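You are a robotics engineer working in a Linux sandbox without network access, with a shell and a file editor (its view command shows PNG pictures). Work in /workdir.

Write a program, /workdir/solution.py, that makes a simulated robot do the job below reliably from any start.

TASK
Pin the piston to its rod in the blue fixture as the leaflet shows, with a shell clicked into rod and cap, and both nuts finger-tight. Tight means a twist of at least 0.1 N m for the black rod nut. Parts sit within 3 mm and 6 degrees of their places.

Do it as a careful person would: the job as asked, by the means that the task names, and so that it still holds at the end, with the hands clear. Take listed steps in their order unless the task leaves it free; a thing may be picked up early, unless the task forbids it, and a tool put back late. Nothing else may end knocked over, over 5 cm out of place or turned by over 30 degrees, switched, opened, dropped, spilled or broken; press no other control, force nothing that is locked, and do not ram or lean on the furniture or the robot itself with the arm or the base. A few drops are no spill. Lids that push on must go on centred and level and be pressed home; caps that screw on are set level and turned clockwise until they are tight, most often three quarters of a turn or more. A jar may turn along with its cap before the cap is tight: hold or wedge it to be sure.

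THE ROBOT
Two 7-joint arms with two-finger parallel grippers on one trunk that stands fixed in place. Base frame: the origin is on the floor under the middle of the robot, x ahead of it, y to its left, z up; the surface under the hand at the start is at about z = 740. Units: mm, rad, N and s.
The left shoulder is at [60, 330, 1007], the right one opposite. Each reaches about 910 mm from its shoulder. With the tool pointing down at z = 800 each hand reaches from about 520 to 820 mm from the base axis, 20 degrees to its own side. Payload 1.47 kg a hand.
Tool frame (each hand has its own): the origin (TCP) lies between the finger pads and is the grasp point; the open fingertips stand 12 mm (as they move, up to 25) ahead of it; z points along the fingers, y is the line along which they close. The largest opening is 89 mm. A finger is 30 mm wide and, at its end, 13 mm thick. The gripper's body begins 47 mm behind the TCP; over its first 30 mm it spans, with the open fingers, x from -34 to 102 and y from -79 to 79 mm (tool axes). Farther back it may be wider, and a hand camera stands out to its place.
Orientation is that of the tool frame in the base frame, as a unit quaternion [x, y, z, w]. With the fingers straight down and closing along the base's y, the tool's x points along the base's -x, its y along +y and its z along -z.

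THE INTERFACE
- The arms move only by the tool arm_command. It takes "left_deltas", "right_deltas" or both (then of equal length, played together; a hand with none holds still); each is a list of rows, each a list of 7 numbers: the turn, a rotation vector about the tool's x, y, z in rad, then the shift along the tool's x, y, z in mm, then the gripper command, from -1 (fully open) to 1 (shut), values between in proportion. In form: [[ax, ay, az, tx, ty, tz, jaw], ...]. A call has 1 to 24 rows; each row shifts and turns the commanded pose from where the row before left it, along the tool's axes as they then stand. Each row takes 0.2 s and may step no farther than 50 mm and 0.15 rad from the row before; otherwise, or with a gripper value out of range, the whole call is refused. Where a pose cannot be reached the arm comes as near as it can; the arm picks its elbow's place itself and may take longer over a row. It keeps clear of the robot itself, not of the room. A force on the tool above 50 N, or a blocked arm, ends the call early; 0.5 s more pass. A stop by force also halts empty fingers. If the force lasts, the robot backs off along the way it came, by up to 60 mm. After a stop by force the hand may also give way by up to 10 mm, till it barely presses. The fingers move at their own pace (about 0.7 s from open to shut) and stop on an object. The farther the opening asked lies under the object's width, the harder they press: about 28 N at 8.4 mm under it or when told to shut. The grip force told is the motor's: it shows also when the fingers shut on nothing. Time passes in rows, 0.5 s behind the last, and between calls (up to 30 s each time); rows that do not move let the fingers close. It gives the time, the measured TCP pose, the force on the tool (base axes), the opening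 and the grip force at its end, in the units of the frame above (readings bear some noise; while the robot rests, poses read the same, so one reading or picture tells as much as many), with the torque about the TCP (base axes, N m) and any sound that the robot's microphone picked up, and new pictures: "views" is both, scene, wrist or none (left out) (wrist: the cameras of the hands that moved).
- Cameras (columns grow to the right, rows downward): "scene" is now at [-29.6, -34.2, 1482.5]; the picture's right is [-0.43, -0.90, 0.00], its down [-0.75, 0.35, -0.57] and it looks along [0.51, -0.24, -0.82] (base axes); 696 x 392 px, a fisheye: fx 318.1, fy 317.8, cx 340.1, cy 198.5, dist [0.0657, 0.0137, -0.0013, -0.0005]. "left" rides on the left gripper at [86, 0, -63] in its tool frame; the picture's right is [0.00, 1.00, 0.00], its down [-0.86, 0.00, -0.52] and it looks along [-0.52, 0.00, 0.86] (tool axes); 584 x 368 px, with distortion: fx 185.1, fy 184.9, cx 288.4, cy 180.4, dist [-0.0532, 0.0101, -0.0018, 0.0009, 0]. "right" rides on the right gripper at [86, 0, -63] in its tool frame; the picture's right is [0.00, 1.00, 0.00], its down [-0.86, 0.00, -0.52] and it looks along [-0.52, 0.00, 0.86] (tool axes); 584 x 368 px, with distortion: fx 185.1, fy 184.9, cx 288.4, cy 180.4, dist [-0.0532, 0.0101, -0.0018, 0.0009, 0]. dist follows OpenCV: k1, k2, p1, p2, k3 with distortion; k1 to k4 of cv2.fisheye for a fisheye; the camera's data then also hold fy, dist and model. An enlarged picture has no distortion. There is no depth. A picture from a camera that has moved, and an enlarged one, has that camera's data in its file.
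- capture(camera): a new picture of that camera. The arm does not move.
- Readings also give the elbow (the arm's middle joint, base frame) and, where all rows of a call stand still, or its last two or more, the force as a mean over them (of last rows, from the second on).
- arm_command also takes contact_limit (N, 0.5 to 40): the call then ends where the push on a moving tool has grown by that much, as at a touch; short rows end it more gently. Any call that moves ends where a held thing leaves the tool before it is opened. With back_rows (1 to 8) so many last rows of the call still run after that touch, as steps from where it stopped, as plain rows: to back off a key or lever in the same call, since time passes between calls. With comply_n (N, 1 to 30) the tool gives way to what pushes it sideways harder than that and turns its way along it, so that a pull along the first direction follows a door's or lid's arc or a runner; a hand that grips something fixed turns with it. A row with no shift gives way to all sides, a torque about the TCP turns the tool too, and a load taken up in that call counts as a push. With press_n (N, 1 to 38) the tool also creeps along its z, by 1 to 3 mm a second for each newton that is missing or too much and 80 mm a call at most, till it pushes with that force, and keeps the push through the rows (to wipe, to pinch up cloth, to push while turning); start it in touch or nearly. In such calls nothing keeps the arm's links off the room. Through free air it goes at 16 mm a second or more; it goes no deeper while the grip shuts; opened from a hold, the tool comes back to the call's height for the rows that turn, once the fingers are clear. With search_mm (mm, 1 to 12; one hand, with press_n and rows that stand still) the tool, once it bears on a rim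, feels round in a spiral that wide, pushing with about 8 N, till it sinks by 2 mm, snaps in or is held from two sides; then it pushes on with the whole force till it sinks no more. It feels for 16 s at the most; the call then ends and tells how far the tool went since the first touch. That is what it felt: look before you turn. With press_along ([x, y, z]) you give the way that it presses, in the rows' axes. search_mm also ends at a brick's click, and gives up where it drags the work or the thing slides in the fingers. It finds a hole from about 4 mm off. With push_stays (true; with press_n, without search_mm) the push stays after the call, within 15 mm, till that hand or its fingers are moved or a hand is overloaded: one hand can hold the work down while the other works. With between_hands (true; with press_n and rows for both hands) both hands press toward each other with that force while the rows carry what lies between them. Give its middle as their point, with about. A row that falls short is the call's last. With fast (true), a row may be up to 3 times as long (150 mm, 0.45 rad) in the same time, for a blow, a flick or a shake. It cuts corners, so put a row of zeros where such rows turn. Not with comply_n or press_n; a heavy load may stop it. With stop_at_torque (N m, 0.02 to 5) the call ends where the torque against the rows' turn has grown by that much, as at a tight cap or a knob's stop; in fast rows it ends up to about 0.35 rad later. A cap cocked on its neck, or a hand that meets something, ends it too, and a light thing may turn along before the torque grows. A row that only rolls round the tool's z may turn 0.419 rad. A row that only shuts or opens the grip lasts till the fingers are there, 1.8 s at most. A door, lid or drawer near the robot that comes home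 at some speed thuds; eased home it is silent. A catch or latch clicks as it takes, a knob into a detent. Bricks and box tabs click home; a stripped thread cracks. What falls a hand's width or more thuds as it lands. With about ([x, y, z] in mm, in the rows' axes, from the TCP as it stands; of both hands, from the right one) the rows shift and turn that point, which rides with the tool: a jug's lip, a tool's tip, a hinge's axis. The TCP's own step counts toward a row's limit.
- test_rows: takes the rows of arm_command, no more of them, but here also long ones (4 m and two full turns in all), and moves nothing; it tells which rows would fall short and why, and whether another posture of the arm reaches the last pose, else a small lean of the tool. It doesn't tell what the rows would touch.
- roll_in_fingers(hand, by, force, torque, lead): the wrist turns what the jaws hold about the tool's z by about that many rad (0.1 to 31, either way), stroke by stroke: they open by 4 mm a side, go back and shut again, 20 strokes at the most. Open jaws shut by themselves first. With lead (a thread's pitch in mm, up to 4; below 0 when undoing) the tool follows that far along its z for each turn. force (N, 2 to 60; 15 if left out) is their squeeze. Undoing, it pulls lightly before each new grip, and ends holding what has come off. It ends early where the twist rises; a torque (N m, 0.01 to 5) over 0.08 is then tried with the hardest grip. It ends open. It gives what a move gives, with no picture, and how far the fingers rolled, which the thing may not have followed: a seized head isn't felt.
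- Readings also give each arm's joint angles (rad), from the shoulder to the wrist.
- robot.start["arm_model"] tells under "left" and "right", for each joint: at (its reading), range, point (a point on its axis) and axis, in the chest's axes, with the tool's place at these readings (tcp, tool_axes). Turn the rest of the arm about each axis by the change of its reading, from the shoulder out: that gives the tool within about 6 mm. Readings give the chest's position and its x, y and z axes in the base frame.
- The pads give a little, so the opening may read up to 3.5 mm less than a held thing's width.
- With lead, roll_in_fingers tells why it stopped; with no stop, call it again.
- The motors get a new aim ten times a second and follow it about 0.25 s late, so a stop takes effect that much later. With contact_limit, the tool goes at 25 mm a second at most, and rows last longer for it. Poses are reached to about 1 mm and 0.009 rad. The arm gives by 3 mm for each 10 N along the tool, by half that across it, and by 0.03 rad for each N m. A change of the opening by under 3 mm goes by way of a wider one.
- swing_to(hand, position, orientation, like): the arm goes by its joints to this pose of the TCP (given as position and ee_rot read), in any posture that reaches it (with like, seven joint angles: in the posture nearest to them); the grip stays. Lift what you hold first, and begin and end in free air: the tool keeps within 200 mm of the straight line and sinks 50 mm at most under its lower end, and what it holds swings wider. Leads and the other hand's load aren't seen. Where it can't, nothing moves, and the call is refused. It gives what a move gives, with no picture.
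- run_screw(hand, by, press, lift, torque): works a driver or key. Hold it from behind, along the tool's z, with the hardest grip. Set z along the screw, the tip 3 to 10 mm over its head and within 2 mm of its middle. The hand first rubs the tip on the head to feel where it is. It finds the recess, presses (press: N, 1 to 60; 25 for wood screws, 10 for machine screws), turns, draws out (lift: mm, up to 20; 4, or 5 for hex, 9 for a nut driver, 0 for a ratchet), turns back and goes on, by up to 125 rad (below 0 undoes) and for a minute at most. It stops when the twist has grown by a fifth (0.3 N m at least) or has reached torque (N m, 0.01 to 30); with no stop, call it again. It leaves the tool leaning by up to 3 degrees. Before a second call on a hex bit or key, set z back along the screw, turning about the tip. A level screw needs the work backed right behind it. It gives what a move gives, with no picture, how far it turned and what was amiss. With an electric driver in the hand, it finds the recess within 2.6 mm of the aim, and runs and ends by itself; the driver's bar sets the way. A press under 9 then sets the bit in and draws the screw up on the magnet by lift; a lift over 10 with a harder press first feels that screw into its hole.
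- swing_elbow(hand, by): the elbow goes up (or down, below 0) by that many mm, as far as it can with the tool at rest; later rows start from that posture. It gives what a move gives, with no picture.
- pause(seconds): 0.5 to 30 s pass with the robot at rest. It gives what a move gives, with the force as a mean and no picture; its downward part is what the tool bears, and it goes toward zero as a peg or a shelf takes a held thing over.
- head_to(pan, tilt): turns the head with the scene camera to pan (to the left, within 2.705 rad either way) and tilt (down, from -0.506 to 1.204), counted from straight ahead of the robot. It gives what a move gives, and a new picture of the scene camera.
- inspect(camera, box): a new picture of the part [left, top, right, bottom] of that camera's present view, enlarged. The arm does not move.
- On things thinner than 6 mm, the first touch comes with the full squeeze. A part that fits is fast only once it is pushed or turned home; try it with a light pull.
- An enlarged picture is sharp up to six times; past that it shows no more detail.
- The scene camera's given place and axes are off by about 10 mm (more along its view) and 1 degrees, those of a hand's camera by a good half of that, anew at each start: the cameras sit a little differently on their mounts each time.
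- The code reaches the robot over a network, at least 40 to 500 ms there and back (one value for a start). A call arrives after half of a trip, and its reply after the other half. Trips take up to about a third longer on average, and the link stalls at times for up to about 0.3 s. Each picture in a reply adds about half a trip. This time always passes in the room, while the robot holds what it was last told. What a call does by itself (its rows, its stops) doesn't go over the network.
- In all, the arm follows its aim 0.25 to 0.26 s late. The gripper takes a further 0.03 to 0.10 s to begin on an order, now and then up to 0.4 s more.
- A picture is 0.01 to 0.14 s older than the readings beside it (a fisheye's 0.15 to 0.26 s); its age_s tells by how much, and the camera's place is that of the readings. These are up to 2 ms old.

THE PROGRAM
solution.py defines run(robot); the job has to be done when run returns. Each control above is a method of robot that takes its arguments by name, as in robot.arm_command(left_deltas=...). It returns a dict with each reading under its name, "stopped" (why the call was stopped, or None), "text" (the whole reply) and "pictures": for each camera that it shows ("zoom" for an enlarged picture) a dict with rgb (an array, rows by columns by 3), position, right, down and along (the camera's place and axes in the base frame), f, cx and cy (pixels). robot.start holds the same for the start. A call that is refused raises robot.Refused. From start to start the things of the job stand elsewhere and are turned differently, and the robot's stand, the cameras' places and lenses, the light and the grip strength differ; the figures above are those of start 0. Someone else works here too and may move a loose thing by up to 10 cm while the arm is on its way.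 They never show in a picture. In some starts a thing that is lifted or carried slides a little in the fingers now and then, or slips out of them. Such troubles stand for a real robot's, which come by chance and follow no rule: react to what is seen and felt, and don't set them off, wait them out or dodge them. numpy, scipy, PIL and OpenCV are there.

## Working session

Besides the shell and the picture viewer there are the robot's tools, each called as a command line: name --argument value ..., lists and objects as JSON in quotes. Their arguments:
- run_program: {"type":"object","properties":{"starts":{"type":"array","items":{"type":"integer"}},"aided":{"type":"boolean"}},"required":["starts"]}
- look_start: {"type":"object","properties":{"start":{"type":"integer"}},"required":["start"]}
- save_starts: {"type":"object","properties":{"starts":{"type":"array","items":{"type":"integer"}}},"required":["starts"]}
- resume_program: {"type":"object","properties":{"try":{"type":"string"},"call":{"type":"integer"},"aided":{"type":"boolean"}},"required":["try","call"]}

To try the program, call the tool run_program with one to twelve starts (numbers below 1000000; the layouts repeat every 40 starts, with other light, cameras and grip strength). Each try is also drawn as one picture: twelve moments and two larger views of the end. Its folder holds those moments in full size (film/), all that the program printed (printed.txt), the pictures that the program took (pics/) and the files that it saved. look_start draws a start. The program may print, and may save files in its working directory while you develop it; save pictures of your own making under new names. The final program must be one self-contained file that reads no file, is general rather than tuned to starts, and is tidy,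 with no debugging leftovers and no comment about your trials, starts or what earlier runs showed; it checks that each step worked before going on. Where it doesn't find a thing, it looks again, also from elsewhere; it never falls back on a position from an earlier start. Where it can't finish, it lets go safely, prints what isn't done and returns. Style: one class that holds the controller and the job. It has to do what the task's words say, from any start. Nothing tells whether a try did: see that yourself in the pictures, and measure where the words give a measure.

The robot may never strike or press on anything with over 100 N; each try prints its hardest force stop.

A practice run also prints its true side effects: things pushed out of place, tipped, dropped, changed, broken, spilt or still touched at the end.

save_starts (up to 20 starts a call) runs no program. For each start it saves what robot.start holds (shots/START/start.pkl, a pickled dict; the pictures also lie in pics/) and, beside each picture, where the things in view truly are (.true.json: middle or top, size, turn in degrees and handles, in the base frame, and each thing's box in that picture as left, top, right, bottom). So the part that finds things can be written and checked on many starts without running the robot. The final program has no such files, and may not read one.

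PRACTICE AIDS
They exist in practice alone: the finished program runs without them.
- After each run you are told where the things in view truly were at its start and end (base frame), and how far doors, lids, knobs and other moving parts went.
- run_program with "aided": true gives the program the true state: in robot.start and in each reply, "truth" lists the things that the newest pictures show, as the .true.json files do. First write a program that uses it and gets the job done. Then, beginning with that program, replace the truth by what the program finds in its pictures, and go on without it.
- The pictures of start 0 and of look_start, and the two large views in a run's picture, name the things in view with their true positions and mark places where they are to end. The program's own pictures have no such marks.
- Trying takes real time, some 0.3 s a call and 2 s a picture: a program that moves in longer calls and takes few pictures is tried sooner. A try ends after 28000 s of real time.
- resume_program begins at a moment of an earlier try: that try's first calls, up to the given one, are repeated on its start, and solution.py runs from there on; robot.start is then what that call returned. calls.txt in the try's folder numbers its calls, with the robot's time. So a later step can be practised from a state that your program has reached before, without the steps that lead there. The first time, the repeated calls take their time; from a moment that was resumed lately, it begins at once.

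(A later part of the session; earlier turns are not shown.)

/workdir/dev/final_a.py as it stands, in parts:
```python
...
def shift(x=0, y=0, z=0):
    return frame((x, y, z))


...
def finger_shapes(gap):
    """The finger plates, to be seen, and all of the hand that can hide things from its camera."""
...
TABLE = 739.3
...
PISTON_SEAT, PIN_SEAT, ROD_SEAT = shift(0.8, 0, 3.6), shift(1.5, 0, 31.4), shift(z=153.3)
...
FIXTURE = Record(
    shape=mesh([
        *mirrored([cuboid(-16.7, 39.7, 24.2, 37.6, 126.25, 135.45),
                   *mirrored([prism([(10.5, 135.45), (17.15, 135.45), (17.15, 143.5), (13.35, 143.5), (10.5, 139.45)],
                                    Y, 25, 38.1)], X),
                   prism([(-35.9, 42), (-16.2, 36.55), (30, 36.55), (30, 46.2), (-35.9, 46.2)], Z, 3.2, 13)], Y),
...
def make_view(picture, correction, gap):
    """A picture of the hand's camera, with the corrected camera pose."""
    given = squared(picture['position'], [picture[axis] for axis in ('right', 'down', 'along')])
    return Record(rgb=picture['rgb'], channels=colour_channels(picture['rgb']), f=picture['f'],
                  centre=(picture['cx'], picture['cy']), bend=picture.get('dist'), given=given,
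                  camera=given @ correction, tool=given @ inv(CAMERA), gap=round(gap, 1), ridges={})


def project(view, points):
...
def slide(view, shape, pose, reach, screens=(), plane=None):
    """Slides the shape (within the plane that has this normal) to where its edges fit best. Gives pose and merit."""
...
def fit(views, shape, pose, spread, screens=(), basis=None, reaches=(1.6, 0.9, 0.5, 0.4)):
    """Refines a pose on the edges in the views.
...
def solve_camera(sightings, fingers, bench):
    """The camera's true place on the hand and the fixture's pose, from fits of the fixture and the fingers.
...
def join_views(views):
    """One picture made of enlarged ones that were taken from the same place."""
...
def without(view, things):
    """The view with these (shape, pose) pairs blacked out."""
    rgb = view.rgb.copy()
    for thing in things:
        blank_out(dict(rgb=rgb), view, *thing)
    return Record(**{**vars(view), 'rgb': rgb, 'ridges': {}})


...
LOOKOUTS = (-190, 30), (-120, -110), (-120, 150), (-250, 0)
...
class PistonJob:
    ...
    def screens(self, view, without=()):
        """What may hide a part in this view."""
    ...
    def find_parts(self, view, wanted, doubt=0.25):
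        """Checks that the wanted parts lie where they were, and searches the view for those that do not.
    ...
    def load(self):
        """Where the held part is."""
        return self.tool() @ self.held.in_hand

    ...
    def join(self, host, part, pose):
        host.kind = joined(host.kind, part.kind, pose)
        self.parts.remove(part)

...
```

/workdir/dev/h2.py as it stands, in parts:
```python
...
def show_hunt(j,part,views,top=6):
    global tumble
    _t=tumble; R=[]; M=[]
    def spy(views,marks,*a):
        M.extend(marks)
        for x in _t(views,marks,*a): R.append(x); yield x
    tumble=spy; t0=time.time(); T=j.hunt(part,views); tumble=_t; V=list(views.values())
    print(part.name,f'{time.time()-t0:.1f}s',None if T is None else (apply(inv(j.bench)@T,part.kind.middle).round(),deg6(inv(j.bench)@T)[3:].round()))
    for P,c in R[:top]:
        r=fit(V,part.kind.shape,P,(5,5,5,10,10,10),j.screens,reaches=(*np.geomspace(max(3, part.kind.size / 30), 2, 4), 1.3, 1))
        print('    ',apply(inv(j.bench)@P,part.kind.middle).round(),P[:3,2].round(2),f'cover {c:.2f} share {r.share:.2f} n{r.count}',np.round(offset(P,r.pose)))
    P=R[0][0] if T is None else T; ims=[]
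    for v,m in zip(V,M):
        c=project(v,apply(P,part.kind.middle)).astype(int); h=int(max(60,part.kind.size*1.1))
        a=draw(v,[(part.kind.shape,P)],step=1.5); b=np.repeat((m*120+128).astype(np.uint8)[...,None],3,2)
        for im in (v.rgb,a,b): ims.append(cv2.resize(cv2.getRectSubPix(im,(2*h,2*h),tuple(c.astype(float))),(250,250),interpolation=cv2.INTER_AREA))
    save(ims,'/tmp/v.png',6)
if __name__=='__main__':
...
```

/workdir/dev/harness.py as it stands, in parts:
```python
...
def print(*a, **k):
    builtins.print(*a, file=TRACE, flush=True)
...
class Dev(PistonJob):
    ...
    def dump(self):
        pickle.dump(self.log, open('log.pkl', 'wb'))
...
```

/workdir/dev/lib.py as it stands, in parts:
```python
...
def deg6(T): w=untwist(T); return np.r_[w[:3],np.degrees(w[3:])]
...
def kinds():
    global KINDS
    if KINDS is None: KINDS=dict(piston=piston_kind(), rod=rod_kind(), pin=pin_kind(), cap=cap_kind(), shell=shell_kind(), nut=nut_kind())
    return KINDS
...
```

View /workdir/runs/040_start130/film.png

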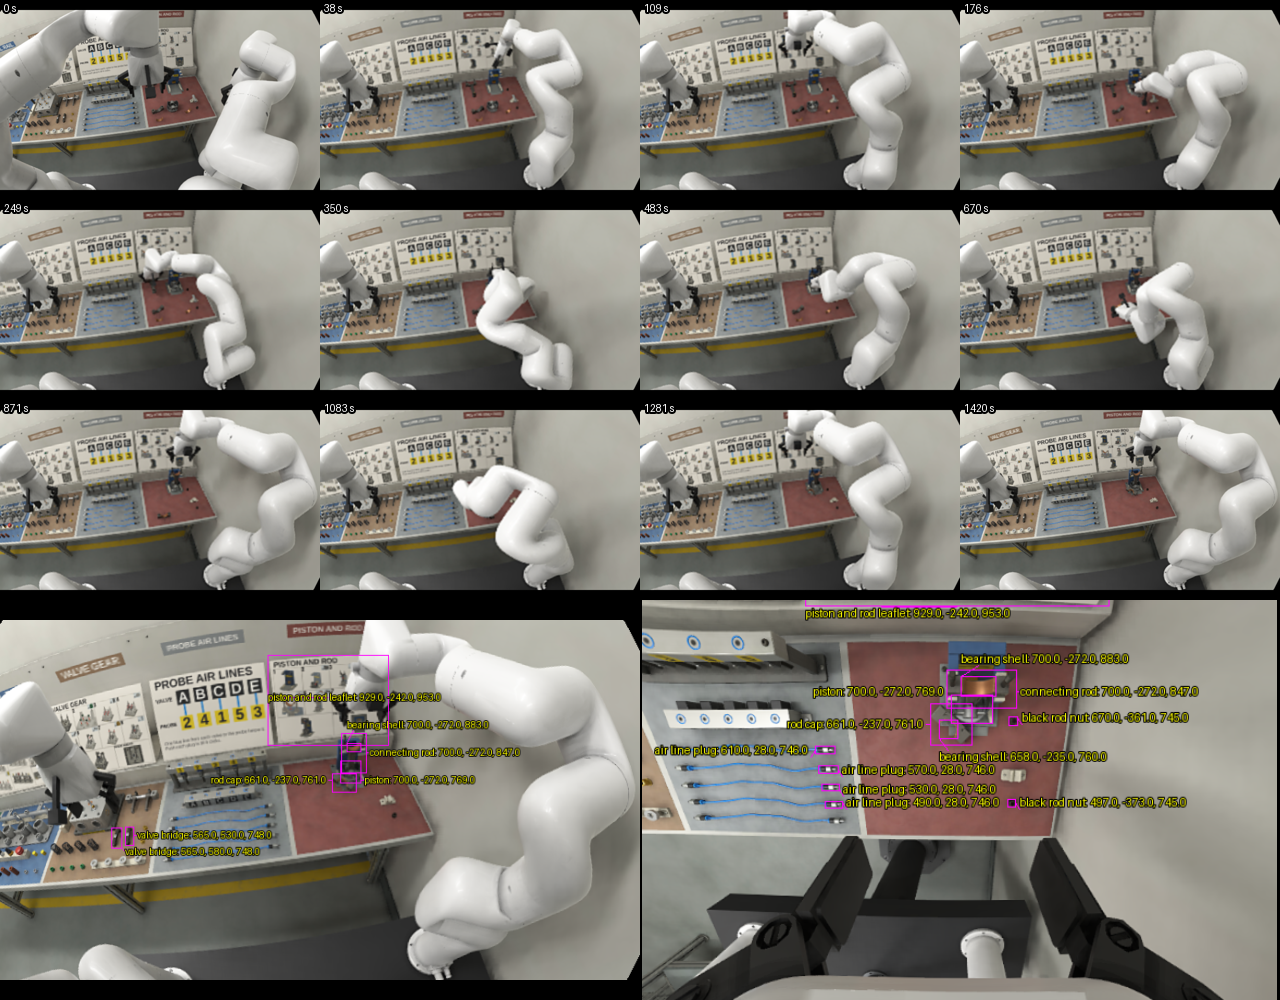

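```bash
cd /workdir && ls runs/040_start130/pics | sed -n '1,6p;460,468p'; cat runs/040_start130/pics/$(ls runs/040_start130/pics | grep json | tail -1) | head -c 900; echo; awk '{print $1,$2,$4}' runs/040_start130/calls.txt | awk '{c=substr($3,1,1); if($3=="swing_to")c="s"; if($3=="arm_command")c="a"; if($3=="inspect")c="I"; printf "%s", (NR%50==1? "\n" NR "(" $2 ") ":"") c}'; echo; cat dev/harness.py | head -80
```

```text
000_left.json
000_left.png
000_right.json
000_right.png
000_scene.json
000_scene.png
916_zoom.png
917_zoom.json
917_zoom.png
918_zoom.json
918_zoom.png
919_zoom.json
919_zoom.png
920_zoom.json
920_zoom.png
{"position": [574.6, -274.0, 1170.0], "right": [0.0007, -1.0, -0.0047], "down": [-0.9612, -0.002, 0.2759], "along": [-0.2759, 0.0043, -0.9612], "f": 337.2, "cx": 352.5, "cy": 374.9, "age_s": 0.036}

1(4.5) aasssssIassssIaaIssssssIaIaaIaIassssssaIIIIIssssss
51(101.8) aIIIIIaaIIIIIsssssaIIIIIaaIIIIIassssssssIaaaaaaaIa
101(167.5) sssssssssaIaaaaaaaaaassssssIassssssaIIIIIassssssIa
151(241.1) aaaaaaIassssssaasssaIIIIIsssssIasssssssssIaaaaaaaI
201(325.3) asssssssaIaaaaaaaaaaaaaaaaIsssssssaIIIIIasssssaIaa
251(393.6) aaaaaIassssssssssssssaIaaaaaaaaasssssssIssssssaIII
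301(471.2) IIassssssaaaaaaassssssaIIIIIassssssIaaaaaaaIaIIaaa
351(548.1) aaaaaIIaaaaaIaassssssaIIIIIassssIaaaaaaaIaIIaaaaaa
401(615.4) aaIIaaaaaIaassssaIIIIIasssssssaIaaaaaaaIasssssssss
451(686.1) aIaaaassssaIIIIIassssssIaaaaaaaIasssssaasssssssssa
501(756.0) IIIIIssssssaIIIIIaaIIIIIsssssaIIIIIasssssIaaaaaaaI
551(848.9) assaIaaaassssaIIIIIasssssssaIassssssssaIIIIIasssss
601(922.9) sssaIaaaaaaaaasssssssaIIIIIassssssssaIaaaaaaaIasss
651(1001.9) assssssssaIIIIIassssIaaaaaaaIIIaassssaIIIIIasssssI
701(1083.1) aaaaaaaIassaaaaIIIIIassssssIaaaaaaaIassssaasssssss
751(1159.9) ssaIIIIIssssssaIIIIIaaIIIIIssssssaIIIIIaaIIIIIssss
801(1266.3) ssaIIIIIaaIIIIIsssssaIIIIIaaIIIIIssssssaIIIIIaaIII
851(1371.1) IIsssssaIIIIIa


# ================================================================ DEV HARNESS
import pickle, time, base64, zlib, traceback
np.set_printoptions(precision=2, suppress=True, linewidth=200)
import builtins
TRACE = open('trace.txt', 'w')
def print(*a, **k):
    builtins.print(*a, file=TRACE, flush=True)
def tell(*a):
    print(*a); builtins.print(*a)
def d6(T):
    w = untwist(T); return np.r_[w[:3], np.degrees(w[3:])]
TRUE_NAMES = {'piston':'piston','connecting rod':'rod','piston pin':'pin','rod cap':'cap','bearing shell':'shell','black rod nut':'nut'}
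def desc(T):
    z=T[:3,2]; x=T[:3,0]; return f"t{np.degrees(np.arccos(np.clip(-z[2],-1,1))):.0f}a{np.degrees(np.arctan2(z[1],z[0])) if z[2]>-.999 else np.degrees(np.arctan2(x[1],x[0])):.0f}{'U' if x[2]>-.01 else 'D'}"
class Dev(PistonJob):
    ncall = 0
    log = []
    quiet = False
    def call(self, control, **a):
        t0 = time.process_time()
        try:
            r = super().call(control, **a)
        except self.robot.Refused as e:
            print('   REFUSED', control, e, {k: np.array(v).round(3).tolist() for k, v in a.items() if k in ('position', 'orientation', 'like')}, 'from', self.joints(), self.reading()[:3, 3]); raise
        self.ncall += 1
        if control == 'roll_in_fingers' and not hasattr(self, 'kk'): self.kk = 1; print(list(r), r['stopped'])
        if 'truth' in r: self.truth = r['truth']
        if control in ('inspect', 'capture'):
            pic = r['pictures']['zoom' if control == 'inspect' else a['camera']]
            self.log.append(dict(n=self.ncall, pic={k: v for k, v in pic.items() if k != 'rgb'}, gap=self.gap(), tag=getattr(self, 'tag', ''), truth=r.get('truth'),
                                 correction=self.correction, bench=self.bench, reading=self.reading(), q=self.joints(),
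                                 parts=[(p.name, p.pose, p.in_hand if p is self.held else None, p.place) for p in self.parts]))
            print(f'  [{self.ncall}] {control} {getattr(self, "tag", "")}')
        else:
            rows = a.get('right_deltas') or a.get('left_deltas') or []
            o = {k: v for k, v in a.items() if 'deltas' not in k and k not in ('hand', 'position', 'orientation', 'like')}
            T = self.tool() if self.bench is None else inv(self.bench) @ self.tool()
            extra = ''
            if control == 'swing_to': extra = f"dq {abs(self.joints() - a.get('like', 0)).max():.2f} q {self.joints()}"
            txt = r.get('text', '')
            notes = [l for l in txt.split('\n') if l and not l.startswith(('time', 'left_', 'right_', 'chest', 'head', 'right joints allow', 'left joints allow'))]
            print(f"  [{self.ncall}] t{r['time']:.0f} {control[:5]} n{len(rows)} {o or ''} at {T[:3, 3]} F{np.array(r['right_force'])} M{np.array(r['right_torque'])} gap {r['right_finger_gap']} {extra} {' | '.join(notes).replace('the force on the tool changed by as much as was asked', 'TOUCH').replace('(right hand)', '')[:500]}")
        return r
    def glide(self, target):
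        super().glide(target); print('   glide err', d6(inv(frame(target[:3, 3])) @ self.tool() @ inv(target) @ frame(target[:3, 3])))
    def feel(self, target, limit, step=1.5):
        r = super().feel(target, limit, step)
        if self.held and (r or step < 4): print('>> felt', r, self.held.name, d6(inv(self.bench) @ self.load()))
        return r
    def measure(self, part, spread, *a, **k):
        self.tag = ('wide ' if k.get('reach') else 'hand ' if part is self.held else 'see ') + part.name
        pose = self.load() if part is self.held else part.pose
        r = super().measure(part, spread, *a, **k)
        ref = self.tool() if part is self.held else frame(pose[:3, 3], self.bench[:3, :3])
        self.log[-1]['fit'] = r.pose; self.log[-1]['part'] = [i for i, p in enumerate(self.parts) if p is part][0]
        print(f'>> {self.tag} share {r.share:.2f} n{r.count} change', d6(inv(ref) @ r.pose @ inv(pose) @ ref), 'at', d6(inv(self.bench) @ r.pose), self.true(part.name))
        return r
    def attempt(self, step):
        label = getattr(step, '__name__', '').strip('<>') + str(8 - len(self.parts) + sum(bool(p.place) for p in self.parts))
        self.label = label
        if self.bench is not None: self.snapshot(label)
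        r = super().attempt(step)
        if step == self.get_ready: print('correction', d6(self.correction), 'bench', d6(self.bench))
        if not r: tell('gave up', label)
        return r
    def distrust_grip(self):
        super().distrust_grip()
        if self.bench is not None: self.snapshot(f'trouble{self.ncall}')
    def true(self, name):
        return [(apply(inv(self.bench), t['centre']).round(1).tolist(), t['yaw'], t['tilt']) for t in getattr(self, 'truth', None) or [] if TRUE_NAMES.get(t['name']) == name]
    def survey(self):
        self.tag = 'over'; r = super().survey()
        print('>> survey', ' '.join(p.name + ' MISSING' if p.pose is None else f"{p.name}{apply(inv(self.bench) @ p.pose, p.kind.middle).round()}{'' if p.pose[2, 2] > .9 or p.name == 'rod' else '(TURNED)'}" for p in self.parts if not p.place))
        return r
    def hunt(self, part, views):
        t0 = time.process_time(); T = super().hunt(part, views)
        pickle.dump(dict(part=part.number, parts=[(p.number, p.name, p.pose, p.place) for p in self.parts], joins=self.joins, bench=self.bench, last=len(self.log), lookouts=list(views), found=T), open(f'hunt_{self.ncall}_{part.number}.pkl', 'wb'))
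        print('HUNT', part.name, None if T is None else (apply(inv(self.bench) @ T, part.kind.middle).round(), d6(inv(self.bench) @ T)[3:].round()), f'{time.process_time() - t0:.0f}s')
```

```bash
cd /workdir && cat > dev/sheet.py <<'E'
import sys,glob,cv2,numpy as np,os
run,a,b=sys.argv[1],int(sys.argv[2]),int(sys.argv[3])
fs=sorted(glob.glob(f'/workdir/runs/{run}/pics/*_zoom.png'))
calls=[l.split() for l in open(f'/workdir/runs/{run}/calls.txt')]
ins=[int(c[0]) for c in calls if c[3]=='inspect']
assert len(ins)==len(fs),(len(ins),len(fs))
S=set(ins); ims=[]
for n,f in zip(ins,fs):
    run5=sum(all(k+j in S for j in range(5)) for k in range(n-4,n+1))
    if a<=n<=b and not run5:
        im=cv2.imread(f); h,w=im.shape[:2]; s=300/max(h,w); im=cv2.resize(im,None,fx=s,fy=s,interpolation=cv2.INTER_AREA)
        c=np.zeros((300,300,3),np.uint8); c[:im.shape[0],:im.shape[1]]=im[:300,:300]
        cv2.putText(c,str(n),(4,20),0,0.7,(0,255,255),2); ims.append(c)
while len(ims)%5: ims.append(ims[0]*0)
cv2.imwrite('/tmp/v.png',np.vstack([np.hstack(ims[i:i+5]) for i in range(0,len(ims),5)]))
E
python3 dev/sheet.py 040_start130 430 760
```

```text
(no output)
```

View /tmp/v.png

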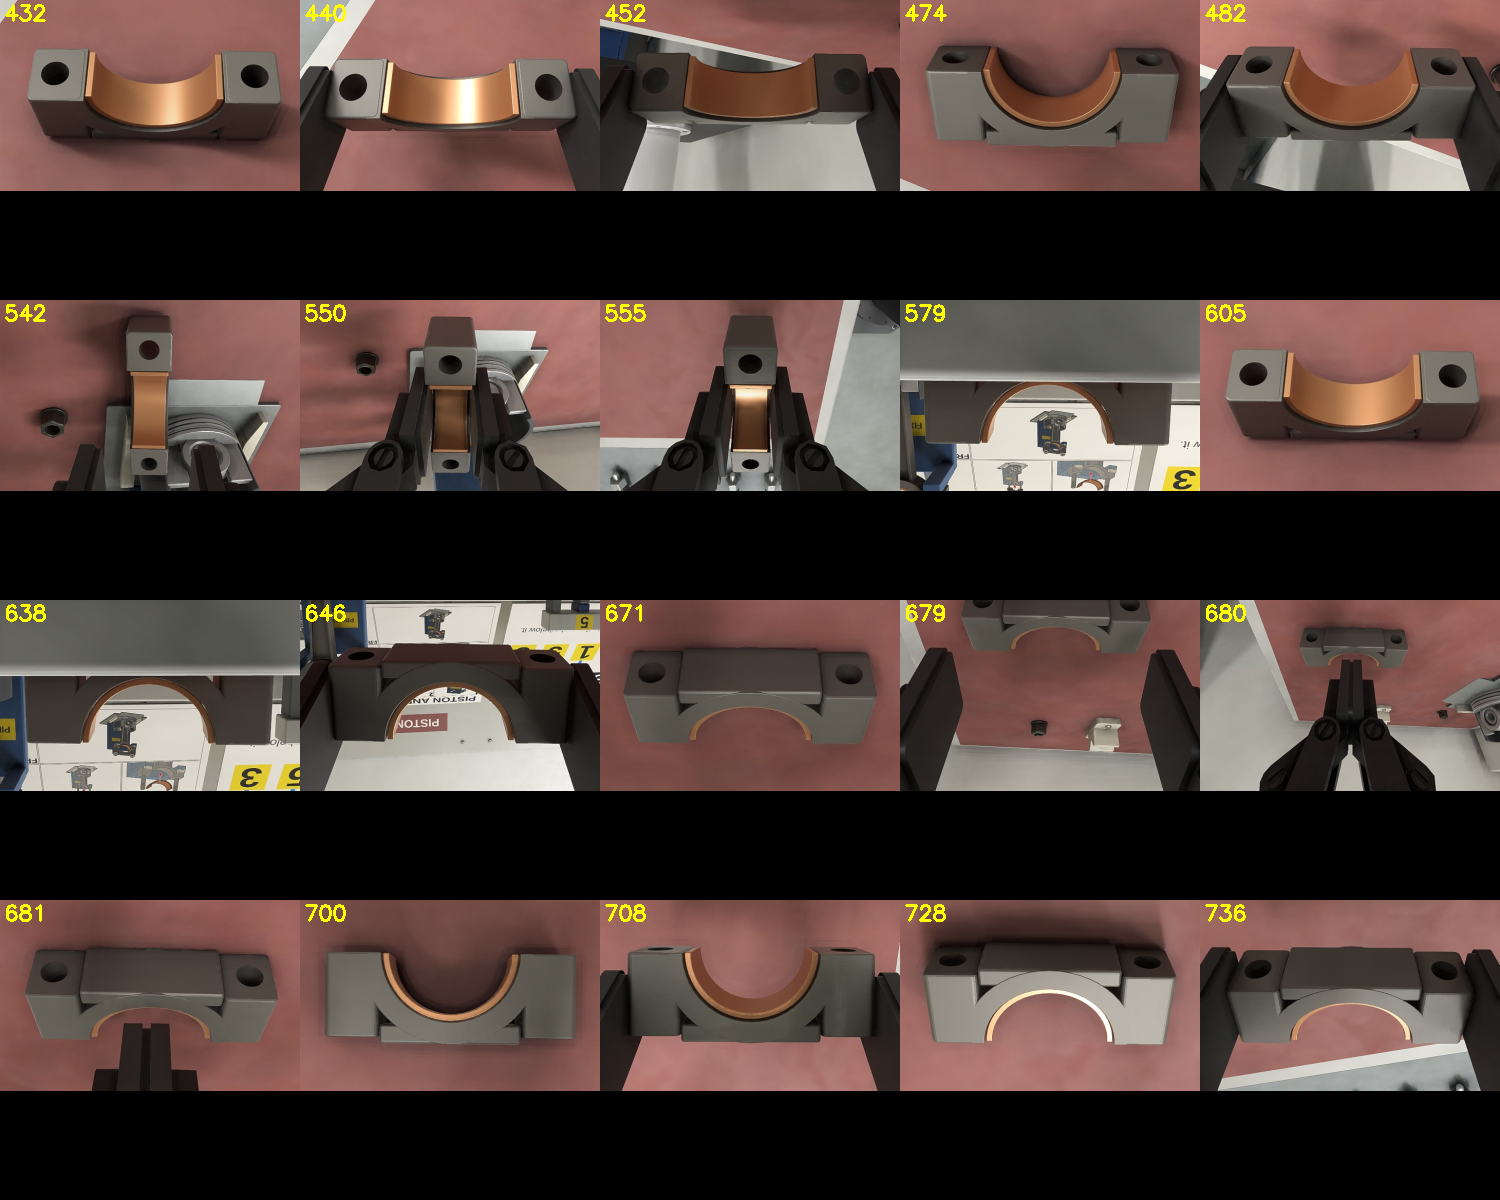

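```bash
cd /workdir && cat dev/lib.py | head -50; cat src/c_vision.py
```

```text
import sys,glob,pickle,json,time
import os; _F=f'/tmp/src_all_{os.getpid()}.py'; open(_F,'w').write(''.join(open(f).read() for f in sorted(glob.glob('/workdir/src/[a-z]_*.py')))); exec(compile(open(_F).read(),_F,'exec'))
np.set_printoptions(precision=2,suppress=True,linewidth=190)
def truth0(s):
    T={}
    for c in ['left','right','scene']:
        for t in json.load(open(f'/workdir/shots/{s%40}/pics/000_{c}.true.json'))['things']: T[(t['name'],tuple(t['centre']))]=t
    return list(T.values())
def bench0(s):
    p=[t for t in truth0(s) if t['name']=='piston pin'][0]['centre']; return shift(p[0]+140,p[1]+100.5,TABLE)
def start0(s): return pickle.load(open(f'/workdir/shots/{s}/start.pkl','rb'))
def draw(v,items,scale=1,step=1.0,gain=1,im=None,screens=()):
    if im is None: im=cv2.resize(np.clip(v.rgb*float(gain),0,255).astype(np.uint8),None,fx=scale,fy=scale,interpolation=cv2.INTER_CUBIC)
    for k,(sh,T) in enumerate(items):
        P,u,n=expected_edges(v,sh,T,step,list(screens)+[o for j,o in enumerate(items) if j!=k])
        for x in np.round((u+.5)*scale-.5).astype(int): im[x[1],x[0]]=(0,255,0)
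    return im
def save(ims,out,cols,scale=1):
    h=max(m.shape[0] for m in ims);w=max(m.shape[1] for m in ims)
    W=np.zeros((h*((len(ims)+cols-1)//cols),w*cols,3),np.uint8)
    for i,m in enumerate(ims): W[i//cols*h:i//cols*h+m.shape[0],i%cols*w:i%cols*w+m.shape[1]]=m
    if scale!=1: W=cv2.resize(W,None,fx=scale,fy=scale,interpolation=cv2.INTER_AREA)
    cv2.imwrite(out,W[...,::-1])
def deg6(T): w=untwist(T); return np.r_[w[:3],np.degrees(w[3:])]
def load_run(d):
    """views of a run, in order, with .log entry"""
    L=pickle.load(open(d+'/log.pkl','rb')); files=sorted((f for f in glob.glob(d+'/pics/*.png') if not f.split('/')[-1].startswith('000')),key=lambda f:int(f.split('/')[-1].split('_')[0]))
    assert len(files)==len(L),(len(files),len(L))
    out=[]
    for f,l in zip(files,L):
        v=make_view(dict(l['pic'],rgb=cv2.imread(f)[...,::-1].copy()),l['correction'],l['gap']); v.log=l; v.tag=l['tag']; v.file=f; out.append(v)
    return out
KINDS=None
def kinds():
    global KINDS
    if KINDS is None: KINDS=dict(piston=piston_kind(), rod=rod_kind(), pin=pin_kind(), cap=cap_kind(), shell=shell_kind(), nut=nut_kind())
    return KINDS
NAMES={'piston':'piston','connecting rod':'rod','piston pin':'pin','rod cap':'cap','bearing shell':'shell','black rod nut':'nut'}
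def true_parts(things):
    out=[]
    for t in things:
        if t['name'] not in NAMES: continue
        n=NAMES[t['name']]; k=kinds()[n]; c=np.array(t['centre'])
        if n=='pin': T=frame(c)
        elif n=='rod':
            T=turn(Z,t['yaw']+90)@k.rests[0]; T=shift(*(c-apply(T,k.middle))[:2],TABLE)@T
        else: T=shift(c[0],c[1],TABLE)@turn(Z,t['yaw']+90)@k.rests[0]
        out.append((n,T))
    return out


# ---------------------------------------------------------------- pictures

def colour_channels(rgb):
    """Brightness, redness and yellowness, on scales that make differences independent of the exposure."""
    light = np.log(cv2.GaussianBlur(rgb.astype(np.float32), (0, 0), 0.8) + 20)
    return np.dstack([light.mean(2), 2 * (light[..., 0] - light[..., 1]), 2 * (light[..., 1] - light[..., 2])])


def make_view(picture, correction, gap):
    """A picture of the hand's camera, with the corrected camera pose."""
    given = squared(picture['position'], [picture[axis] for axis in ('right', 'down', 'along')])
    return Record(rgb=picture['rgb'], channels=colour_channels(picture['rgb']), f=picture['f'],
                  centre=(picture['cx'], picture['cy']), bend=picture.get('dist'), given=given,
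                  camera=given @ correction, tool=given @ inv(CAMERA), gap=round(gap, 1), ridges={})


def project(view, points):
    local = apply(inv(view.camera), points)
    flat = local[..., :2] / np.maximum(local[..., 2:], 1e-3)
    if view.bend is not None:
        square = np.minimum((flat ** 2).sum(-1, keepdims=True), 9)
        flat = flat * (1 + view.bend[0] * square + view.bend[1] * square ** 2)
    return flat * view.f + view.centre


def inside(view, pixels, border=4):
    return ((pixels > border) & (pixels < np.array(view.rgb.shape[1::-1]) - 1 - border)).all(-1)


def sample(image, pixels, how=cv2.INTER_LINEAR):
    pixels = pixels.astype(np.float32)
    return cv2.remap(image, pixels[..., 0], pixels[..., 1], how, borderMode=cv2.BORDER_REPLICATE)


def magnification(view, point):
    """Pixels for each mm at that point."""
    return view.f / max(apply(inv(view.camera), point)[Z], 20)


def expected_edges(view, shape, pose, step, screens):
    """Where the shape's edges should show: their points, pixels and normals in the picture."""
    points, directions = outline(shape, pose, view.camera[:3, 3], step, screens)
    pixels = project(view, points)
    along = project(view, points + 0.1 * directions) - pixels
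    normals = along[:, ::-1] * (-1, 1) / np.maximum(norm(along, axis=1), 1e-9)[:, None]
    keep = inside(view, pixels)
    return points[keep], pixels[keep], normals[keep]


def nearest_edges(view, pixels, normals, reach):
    """For each expected edge: how far along its normal the likeliest real one lies, and how strong that is."""
    steps = np.arange(-int(reach) - 3, int(reach) + 4)
    across = pixels[:, None] + steps[:, None] * normals[:, None]
    along = normals[:, None, ::-1] * (1.5, -1.5)
    profile = sum(sample(view.channels, across + side * along, cv2.INTER_CUBIC) for side in (-1, 0, 1)) / 3
    slope = norm(profile[:, 2:] - profile[:, :-2], axis=2) / 2
    before, here, after = slope[:, :-2], slope[:, 1:-1], slope[:, 2:]
    peak = (here >= before) & (here > after) & (here > 0.012)
    place = np.where(peak, steps[2:-2] + 0.5 * (before - after) / np.minimum(before - 2 * here + after, -1e-9), 0)
    merit = peak * np.minimum(here, 0.1) ** 0.7 * np.exp(-2 * (place / reach) ** 2)
    best = np.arange(len(pixels)), merit.argmax(1)
    return place[best], here[best] * peak[best]


def ridge_maps(view, shrink):
    """Edge strength in twelve directions, in a picture shrunk by that factor."""
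    if shrink not in view.ridges:
        small = cv2.GaussianBlur(view.channels, (0, 0), 0.5 * shrink)[::shrink, ::shrink]
        down, right = np.gradient(small, axis=(0, 1))
        slopes = np.array([norm(np.cos(a) * right + np.sin(a) * down, axis=2) for a in np.arange(12) * np.pi / 12])
        ridges = np.maximum(slopes - 1.5 * np.roll(slopes, 6, axis=0) - 0.01, 0)
        view.ridges[shrink] = (ridges / (ridges + 0.06)).astype(np.float32)
    return view.ridges[shrink]


def slide(view, shape, pose, reach, screens=(), plane=None):
    """Slides the shape (within the plane that has this normal) to where its edges fit best. Gives pose and merit."""
    middle = apply(pose, shape.points.mean(0))
    scale = magnification(view, middle)
    shrink = max(2, int(round(0.8 * scale)))
    size = norm(np.ptp(shape.points, axis=0))
    _, pixels, normals = expected_edges(view, shape, pose, max(1.5, size / 30), screens)
    if len(pixels) < 12:
        return pose, 0.0
    ridges, span = ridge_maps(view, shrink), int(reach * scale / shrink) + 1
    columns, rows = np.round(pixels / shrink).astype(int).T
    directions = np.round(np.arctan2(normals[:, 1], normals[:, 0]) * 12 / np.pi).astype(int) % 12
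    total = np.zeros((2 * span + 1, 2 * span + 1), np.float32)
    for direction, row, column in zip(directions, rows, columns):
        top, left = max(0, span - row), max(0, span - column)
        window = ridges[direction, row - span + top:row + span + 1, column - span + left:column + span + 1]
        total[top:top + window.shape[0], left:left + window.shape[1]] += window
    row, column = np.unravel_index(total.argmax(), total.shape)
    pixel = project(view, middle) + shrink * np.array([column - span, row - span])
    eye, ray = view.camera[:3, 3], view.camera[:3, :3] @ np.r_[(pixel - view.centre) / view.f, 1]
    plane = ray if plane is None else plane
    return frame(eye + ray * ((middle - eye) @ plane) / (ray @ plane) - middle) @ pose, total.max() / len(pixels)


def fit(views, shape, pose, spread, screens=(), basis=None, reaches=(1.6, 0.9, 0.5, 0.4)):
    """Refines a pose on the edges in the views.

    spread tells how far (mm, degrees) the pose may be off along and about the axes of basis. The result holds the
    pose, the share of the expected edges that were found, how many there were, and the weight of the measurement.
    """
    middle = apply(pose, shape.points.mean(0))
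    basis = frame(middle) if basis is None else basis
    prior = np.diag(1 / np.r_[spread[:3], np.radians(spread[3:])] ** 2)
    size = norm(np.ptp(shape.points, axis=0))
    step, credit = np.clip(size / 70, 0.5, 2), min(12 * size, 1500)
    total, result = np.zeros(6), Record(pose=pose, share=0.0, count=0, weight=np.zeros((6, 6)))
    for reach in reaches:
        slopes, misses, strengths, limits = [], [], [], []
        for view in views:
            points, pixels, normals = expected_edges(view, shape, result.pose, step, screens(view))
            if len(points) < 12:
                continue
            scale = magnification(view, middle)
            miss, strength = nearest_edges(view, pixels, normals, max(reach * scale, 2))
            local = apply(inv(view.camera), points)
            push = np.c_[normals, -(normals * local[:, :2]).sum(1) / local[:, 2]] * view.f / local[:, 2:] / scale
            push = push @ view.camera[:3, :3].T @ basis[:3, :3]
            slopes.append(np.c_[push, np.cross(apply(inv(basis), points), push)])
            misses.append(miss / scale)
            strengths.append(strength)
            limits.append(np.full(len(miss), max(0.45, 1.3 / scale)))
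        if not slopes:
            return result
        slopes, misses, strengths, limits = map(np.concatenate, (slopes, misses, strengths, limits))
        change = np.zeros(6)
        for _ in range(5):
            trust = np.minimum(strengths / 0.06, 1) / (1 + ((misses - slopes @ change) / (reach / 2.5)) ** 2)
            weighted = slopes.T * trust * credit / max(len(trust), 100)
            change = np.linalg.solve(weighted @ slopes + prior, weighted @ misses - prior @ total)
        total += change
        found = (strengths > 0.02) & (abs(misses - slopes @ change) < limits)
        result = Record(pose=basis @ twist(total) @ inv(basis) @ pose, share=found.mean(), count=len(found),
                        weight=weighted @ slopes)
    return result


def find_mat(view):
    """Where the fixture stands, judged by the red mat; None if no mat shows."""
    cell, rim = 4, 8
    xs, ys = np.arange(100, 1000, cell), np.arange(-900, 300, cell)
    points = np.stack(np.broadcast_arrays(xs[:, None], ys, TABLE), -1)
    pixels = project(view, points)
    light, red, _ = np.moveaxis(sample(view.channels, pixels), -1, 0)
    votes = np.where(red > 0.4, 1, -1) * (inside(view, pixels) & (light > np.log(55)))
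    mat = np.ones(((MAT[1] - MAT[0]) // cell, (MAT[3] - MAT[2]) // cell))
    pattern = np.pad(mat, rim, constant_values=-1).astype(np.float32)
    merit = cv2.matchTemplate(votes.astype(np.float32), pattern, cv2.TM_CCORR)
    i, j = np.unravel_index(merit.argmax(), merit.shape)
    return shift(xs[i + rim] - MAT[0], ys[j + rim] - MAT[2], TABLE) if merit.max() > 0.35 * mat.size else None


def solve_camera(sightings, fingers, bench):
    """The camera's true place on the hand and the fixture's pose, from fits of the fixture and the fingers.

    Each fit is a (view, result) pair whose weight refers to the axes of the thing that was fitted.
    """
    def whitener(result, noise):
        scatter = inv(result.weight + 1e-3 * np.eye(6)) + np.diag(np.repeat(noise, 3) ** 2)
        return inv(np.linalg.cholesky(scatter))

    def errors(values):
        correction, fixture = twist(values[:6]), bench @ twist(values[6:])
        rows = [values / np.array([8, 8, 8, 0.015, 0.015, 0.015, 50, 50, 0.3, 1e-4, 1e-4, 0.05])]
        for pairs, noise in ((sightings, (0.3, 0.0007)), (fingers, (0.1, 0.002))):
            for view, result in pairs:
                seen = view.given @ correction @ inv(view.camera) @ result.pose
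                rows.append(whitener(result, noise) @ untwist(inv(view.tool if pairs is fingers else fixture) @ seen))
        return np.concatenate(rows)

    bench = frame((*bench[:2, 3], TABLE)) @ turn(Z, np.degrees(untwist(bench)[5]))
    values = np.zeros(12)
    for _ in range(4):
        now = errors(values)
        slopes = np.array([errors(values + 1e-5 * unit) - now for unit in np.eye(12)]).T / 1e-5
        values -= np.linalg.lstsq(slopes, now, rcond=None)[0]
    return twist(values[:6]), bench @ twist(values[6:]), np.sqrt(np.mean(errors(values) ** 2))


def join_views(views):
    """One picture made of enlarged ones that were taken from the same place."""
    f = max(view.f for view in views)
    corners = np.concatenate([(np.array([(0, 0), view.rgb.shape[1::-1]]) - view.centre) * f / view.f for view in views])
    centre, size = -corners.min(0), tuple(np.ptp(corners, axis=0).astype(int).tolist())
    total = 0
    for view in views:
        scale = f / view.f
        rows, columns = (np.minimum(np.arange(n), np.arange(n)[::-1]) + 1e-3 for n in view.rgb.shape[:2])
        weighted = np.dstack([view.rgb, np.ones(view.rgb.shape[:2])]) * np.minimum(rows[:, None], columns)[..., None]
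        total = total + cv2.warpAffine(weighted, np.c_[scale * np.eye(2), centre - scale * np.array(view.centre)], size)
    rgb = (total[..., :3] / np.maximum(total[..., 3:], 1e-6)).astype(np.uint8)
    return Record(**{**vars(views[0]), 'rgb': rgb, 'channels': colour_channels(rgb), 'f': f, 'centre': centre,
                     'ridges': {}})


def silhouette(view, shape, pose, grow):
    """A window of the picture, the pixels in it that the shape covers, and these grown by so many pixels."""
    pixels = np.round(project(view, apply(pose, shape.points))).astype(np.int32)
    low = np.clip(pixels.min(0) - grow, 0, np.array(view.rgb.shape[1::-1]) - 1)
    high = np.clip(pixels.max(0) + grow + 1, low + 1, view.rgb.shape[1::-1])
    mask = np.zeros((high - low)[::-1], np.uint8)
    for corners in (pixels - low).astype(np.int32)[shape.faces]:
        cv2.fillConvexPoly(mask, corners, 1)
    return np.s_[low[1]:high[1], low[0]:high[0]], mask > 0, cv2.dilate(mask, np.ones((2 * grow + 1,) * 2)) > 0


def blank_out(maps, view, shape, pose):
    window, _, grown = silhouette(view, shape, pose, 3)
    for marks in maps.values():
        marks[window][grown] = 0


def on_plane(view, pixels, level):
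    """Where the rays through the pixels meet a level plane."""
    rays = np.insert((pixels - view.centre) / view.f, 2, 1, axis=-1) @ view.camera[:3, :3].T
    return view.camera[:3, 3] + rays * (level - view.camera[Z, 3]) / np.minimum(rays[..., 2:], -1e-3)


def colour_maps(view, bench):
    """Where the parts' colours stand out against the table, where they could, and how little a pixel is like mat."""
    pixels = np.dstack(np.indices(view.rgb.shape[:2])[::-1])
    x, y, _ = np.moveaxis(apply(inv(bench), on_plane(view, pixels, bench[Z, 3])), -1, 0)
    free = (view.rgb.any(-1) & (x > MAT[0] + 2) & (x < MAT[1] - 2) & (y > MAT[2] + 2)
            & (y < np.where(abs(x) < 43, 316, 276)))
    on_mat, beside = free & (y < MAT[3] - 2), free & (y > MAT[3] + 18)
    reddish = view.channels[on_mat & (view.channels[..., 1] > 0.4)]
    mat = np.median(reddish, 0) if len(reddish) else (np.median(view.channels[..., 0]) - 0.25, 0.6, 0.05)
    light, red, yellow = np.moveaxis(view.channels - mat, -1, 0)
    dark = light < (np.median(light[beside]) if beside.any() else 0.4) - 0.25
    copper = free & (red > -0.4) & (yellow > 0.27)
    shown = on_mat | (free & dark) | copper
    steel = shown & (red < -0.35)
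    pale = np.clip(1.25 * np.minimum(light, 0) - 5 * red - 0.6, -0.6, 1)
    return dict(steel=steel, copper=copper, both=steel | copper, black=steel | shown & (light < -0.6), shown=shown,
                mat=on_mat, pale=pale)


def judge(view, kind, pose, maps, screens):
    """Fits a part that stands on something level, and rates how well its edges and its colour are borne out."""
    result = fit([view], kind.shape, pose, (3, 3, 0.2, 0.2, 0.2, 6), lambda _: screens,
                 reaches=(*np.geomspace(max(3, kind.size / 30), 2, 3), 1.3, 1))
    window, body, grown = silhouette(view, kind.shape, result.pose, 6)
    colour, shown, rim = maps[kind.colour][window], maps['shown'][window], grown & ~body
    cover = (colour & body).sum() / max((shown & body).sum(), 0.5 * body.sum(), 1)
    result.merit = result.share * cover * (1 - (colour & rim).sum() / max(rim.sum(), 1))
    return result


def candidates(view, kind, maps, screens, level):
    """Likely poses of a part on the table, in any of the ways that it can rest."""
    size = kind.size * view.f / (view.camera[Z, 3] - level)
    near, around = (cv2.blur(maps[kind.colour].astype(np.float32), (int(share * size),) * 2) for share in (0.6, 1.4))
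    density = near - around
    for _ in range(kind.spots):
        row, column = np.unravel_index(density.argmax(), density.shape)
        if density[row, column] < 0.04:
            return
        cv2.circle(density, (int(column), int(row)), int(0.6 * size), 0, -1)
        for rank, rest in enumerate(kind.rests + kind.falls):
            middle = apply(rest, kind.middle)
            spot = on_plane(view, np.array([column, row]), level + middle[Z]) - (0, 0, middle[Z])
            tries = [slide(view, kind.shape, frame(spot) @ turn(Z, yaw) @ shift(*-middle[:2]) @ rest, 0.3 * kind.size,
                           screens, plane=np.eye(3)[Z]) for yaw in headings(kind, rest, min(15, 900 / kind.size))]
            for pose, _ in sorted(tries, key=lambda found: -found[1])[:2]:
                yield pose, rank


def without(view, things):
    """The view with these (shape, pose) pairs blacked out."""
    rgb = view.rgb.copy()
    for thing in things:
        blank_out(dict(rgb=rgb), view, *thing)
    return Record(**{**vars(view), 'rgb': rgb, 'ridges': {}})


def changes(view, earlier, level):
    """Positive where the view differs from an earlier one from that place, negative where not, 0 where unknown."""
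    there = project(earlier, on_plane(view, np.dstack(np.indices(view.rgb.shape[:2])[::-1]), level))
    old, near = sample(earlier.channels, there), np.ones((5, 5))
    old += np.median(view.channels - old, (0, 1))
    excess = np.maximum(view.channels - cv2.dilate(old, near), cv2.erode(old, near) - view.channels).max(2)
    known = sample(earlier.rgb, there).any(2) & view.rgb.any(2) & inside(earlier, there)
    return np.clip(10 * (excess - 0.18), -0.6, 1) * cv2.erode(known.astype(np.uint8), near, iterations=2)


def tumble(views, marks, kind, bench, random):
    """Poses, turned any way, in which a part covers most of what is marked in the views, each with its mean mark."""
    skin, area = strewn(kind.shape, 500, random)
    shrinks = [np.sqrt(area / 500) * view.f / (view.camera[Z, 3] - bench[Z, 3]) for view in views]
    marks = [np.pad(cv2.resize(mark.astype(np.float32), None, None, 1 / shrink, 1 / shrink, cv2.INTER_AREA), 1)
             for mark, shrink in zip(marks, shrinks)]

    def covered(points, maps):
        total = count = 0
        for view, mark, shrink in zip(views, maps, shrinks):
            pixels = (project(view, points) / shrink + 1).astype(int)
            cells = np.sort(np.ravel_multi_index((pixels[..., 1], pixels[..., 0]), mark.shape, mode='clip'))
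            fresh = np.diff(cells, prepend=-1) != 0
            total, count = total + (mark.ravel()[cells] * fresh).sum(-1), count + fresh.sum(-1)
        return total, count

    spots = apply(bench, random.uniform((-295, -227, 0), (170, 320, 180), (300000, 1, 3)))
    merit = covered(spots, [np.sqrt(cv2.GaussianBlur(mark.clip(0), (0, 0), 3)) for mark in marks])[0]
    for _ in range(6):
        places, turns = spots[[merit.argmax()] * 100, 0], Rotation.from_quat(random.normal(size=(100, 4))).as_matrix()
        merit[norm(spots[:, 0] - places[0], axis=1) < 15 + 0.25 * kind.size] = 0
        for keep, spread in zip(np.geomspace(100, 5, 20).round().astype(int), np.geomspace(0.6, 0.05, 20)):
            size = len(places), 600 // len(places), 6
            steps = random.normal(0, spread, size) * (random.random(size) < 0.6)
            steps[:, 0] = 0
            places = places[:, None] + 0.2 * kind.size * steps[..., :3]
            turns = turns[:, None] @ Rotation.from_rotvec(steps[..., 3:].reshape(-1, 3)).as_matrix().reshape(
                len(turns), -1, 3, 3)
            total, count = covered((skin - kind.middle) @ turns.swapaxes(2, 3) + places[:, :, None], marks)
            chains = np.argsort(-total.max(1))[:keep]
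            best = chains, total.argmax(1)[chains]
            places, turns = places[best], turns[best]
        for place, axes, cover in zip(places, turns, (total / count)[best]):
            yield frame(place, axes) @ frame(-kind.middle), cover
```

```bash
cd /workdir && for r in 024 025 026 027 032 033 036 039 040; do echo -n "$r: "; for d in $(ls -d runs/${r}_start* | sort -t t -k3 -n); do f=$d/trace.txt; [ -f $f ] || f=$d/printed.txt; echo -n "${d#*start}:$(grep -c 'Trouble.*slipped' $f) "; done; echo; done
```

```text
024: 14:0 30:0 54:0 70:0 
025: 14:0 30:0 54:0 70:0 
026: 14:0 
027: 7:4 8:0 9:0 15:0 16:1 23:1 24:0 26:0 27:0 28:1 29:1 31:1 
032: 5:0 21:0 32:0 
033: 3:5 6:5 10:8 11:4 14:2 16:9 17:4 18:6 20:3 22:6 27:7 33:2 
036: 100:0 101:0 102:0 103:3 104:0 105:5 106:0 107:2 108:3 109:0 110:3 111:0 
039: 112:0 113:0 114:0 115:0 116:0 117:1 118:0 119:0 120:0 121:0 122:0 123:0 
040: 124:1 125:2 126:3 127:0 128:2 129:1 130:6 131:0 132:0 133:2 134:3 135:0 
```

```bash
cd /workdir && cat > dev/h3.py <<'E'
exec(open('/workdir/dev/h2.py').read().split("if __name__")[0])
def load_plain(run):
    d='/workdir/runs/'+run
    fs=sorted(glob.glob(d+'/pics/*_zoom.png'),key=lambda f:int(f.split('/')[-1].split('_')[0]))
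    ins=[int(l.split()[0]) for l in open(d+'/calls.txt') if l.split()[3]=='inspect']
    return {n:dict(json.load(open(f[:-3]+'json')),rgb=cv2.imread(f)[...,::-1].copy()) for n,f in zip(ins,fs)}
def recal(P,bench):
    C=np.eye(4); S=[]; F=[]; ns=list(P)
    for n in ns[:5]:
        v=make_view(P[n],C,89); sc=[(finger_shapes(89).whole,v.tool)]
        pose,_=slide(v,FIXTURE.shape,bench,35,sc)
        r=fit([v],FIXTURE.shape,pose,(15,15,15,2,2,2),lambda _:sc,basis=pose,reaches=(5,3.5,2.5,1.6,1,0.7))
        S.append((v,r)); C,bench,m=solve_camera(S,F,bench)
    return C,bench,m
def groups(P):
    out={}; ns=sorted(P); i=0
    while i<len(ns):
        if all(ns[i]+k in P for k in range(5)): out[ns[i]]=ns[i:i+5]; i+=5
        else: i+=1
    return out
if __name__=='__main__':
    P=load_plain('040_start130'); C,bench,m=recal(P,shift(700,-272,TABLE)); print(deg6(C),deg6(bench),m)
    G=groups(P); print(list(G))
    V={n:join_views([make_view(P[k],C,89) for k in g]) for n,g in G.items() if n<100 or 750<n<800}
    pickle.dump((C,bench,V),open('/tmp/c130.pkl','wb'))
E
python3 dev/h3.py
```

```text
[ 1.53  2.99  1.25  0.29  0.39 -0.56] [ 699.51 -272.05  739.42    0.     -0.      0.05] 0.558787300583424
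[40, 52, 59, 70, 77, 137, 171, 236, 298, 324, 373, 418, 462, 501, 513, 520, 531, 565, 590, 623, 661, 689, 716, 754, 766, 773, 785, 792, 804, 811, 822, 829, 841, 848, 859]
```

```bash
cd /workdir && cat > dev/h4.py <<'E'
exec(open('/workdir/dev/h3.py').read().split("if __name__")[0])
C,bench,V=pickle.load(open('/tmp/c130.pkl','rb'))
def mk(parts):
    j=J(dict(bench=bench,parts=[])); j.parts=[Record(number=i,name=n,kind=kinds()[n],pose=None,place=None,in_hand=None) for i,n in enumerate(('piston', 'rod', 'cap', 'pin', 'shell', 'shell', 'nut', 'nut'))]; return j
old=mk(0); old.find_parts(V[40],old.parts)
j=mk(0); P=list(j.parts)
for k,n in zip(LOOKOUTS,(40,52,59,70)): j.backgrounds[k]=without(V[n],old.screens(V[n])[3:])
P[0].pose,P[0].place=bench@PISTON_SEAT,'a'; P[1].pose,P[1].place=bench@ROD_SEAT,'b'; P[3].pose,P[3].place=bench@PIN_SEAT,'c'
j.join(P[1],P[4],np.eye(4)); j.join(P[2],P[5],np.eye(4)); P[6].pose,P[7].pose=old.parts[6].pose,old.parts[7].pose
views=dict(zip(LOOKOUTS,[V[n] for n in (754,766,773,785)]))
if __name__=='__main__':
    show_hunt(j,P[2],views,top=10)
    ims=[]
    for v in views.values():
        c=project(v,np.array([661,-237,761.])); ims.append(cv2.resize(cv2.getRectSubPix(v.rgb,(240,240),tuple(c.astype(float))),(375,375),interpolation=cv2.INTER_CUBIC))
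    a=cv2.imread('/tmp/v.png'); cv2.imwrite('/tmp/v.png',np.vstack([a,np.hstack(ims)[...,::-1]]))
E
OMP_NUM_THREADS=1 python3 dev/h4.py
```

```text
Traceback (most recent call last):
  File "/workdir/dev/h4.py", line 1, in <module>
    exec(open('/workdir/dev/h3.py').read().split("if __name__")[0])
    ~~~~^^^^^^^^^^^^^^^^^^^^^^^^^^^^^^^^^^^^^^^^^^^^^^^^^^^^^^^^^^^
  File "<string>", line 1
    exec(open('/workdir/dev/h2.py').read().split("
                                                 ^
SyntaxError: unterminated string literal (detected at line 1)
```

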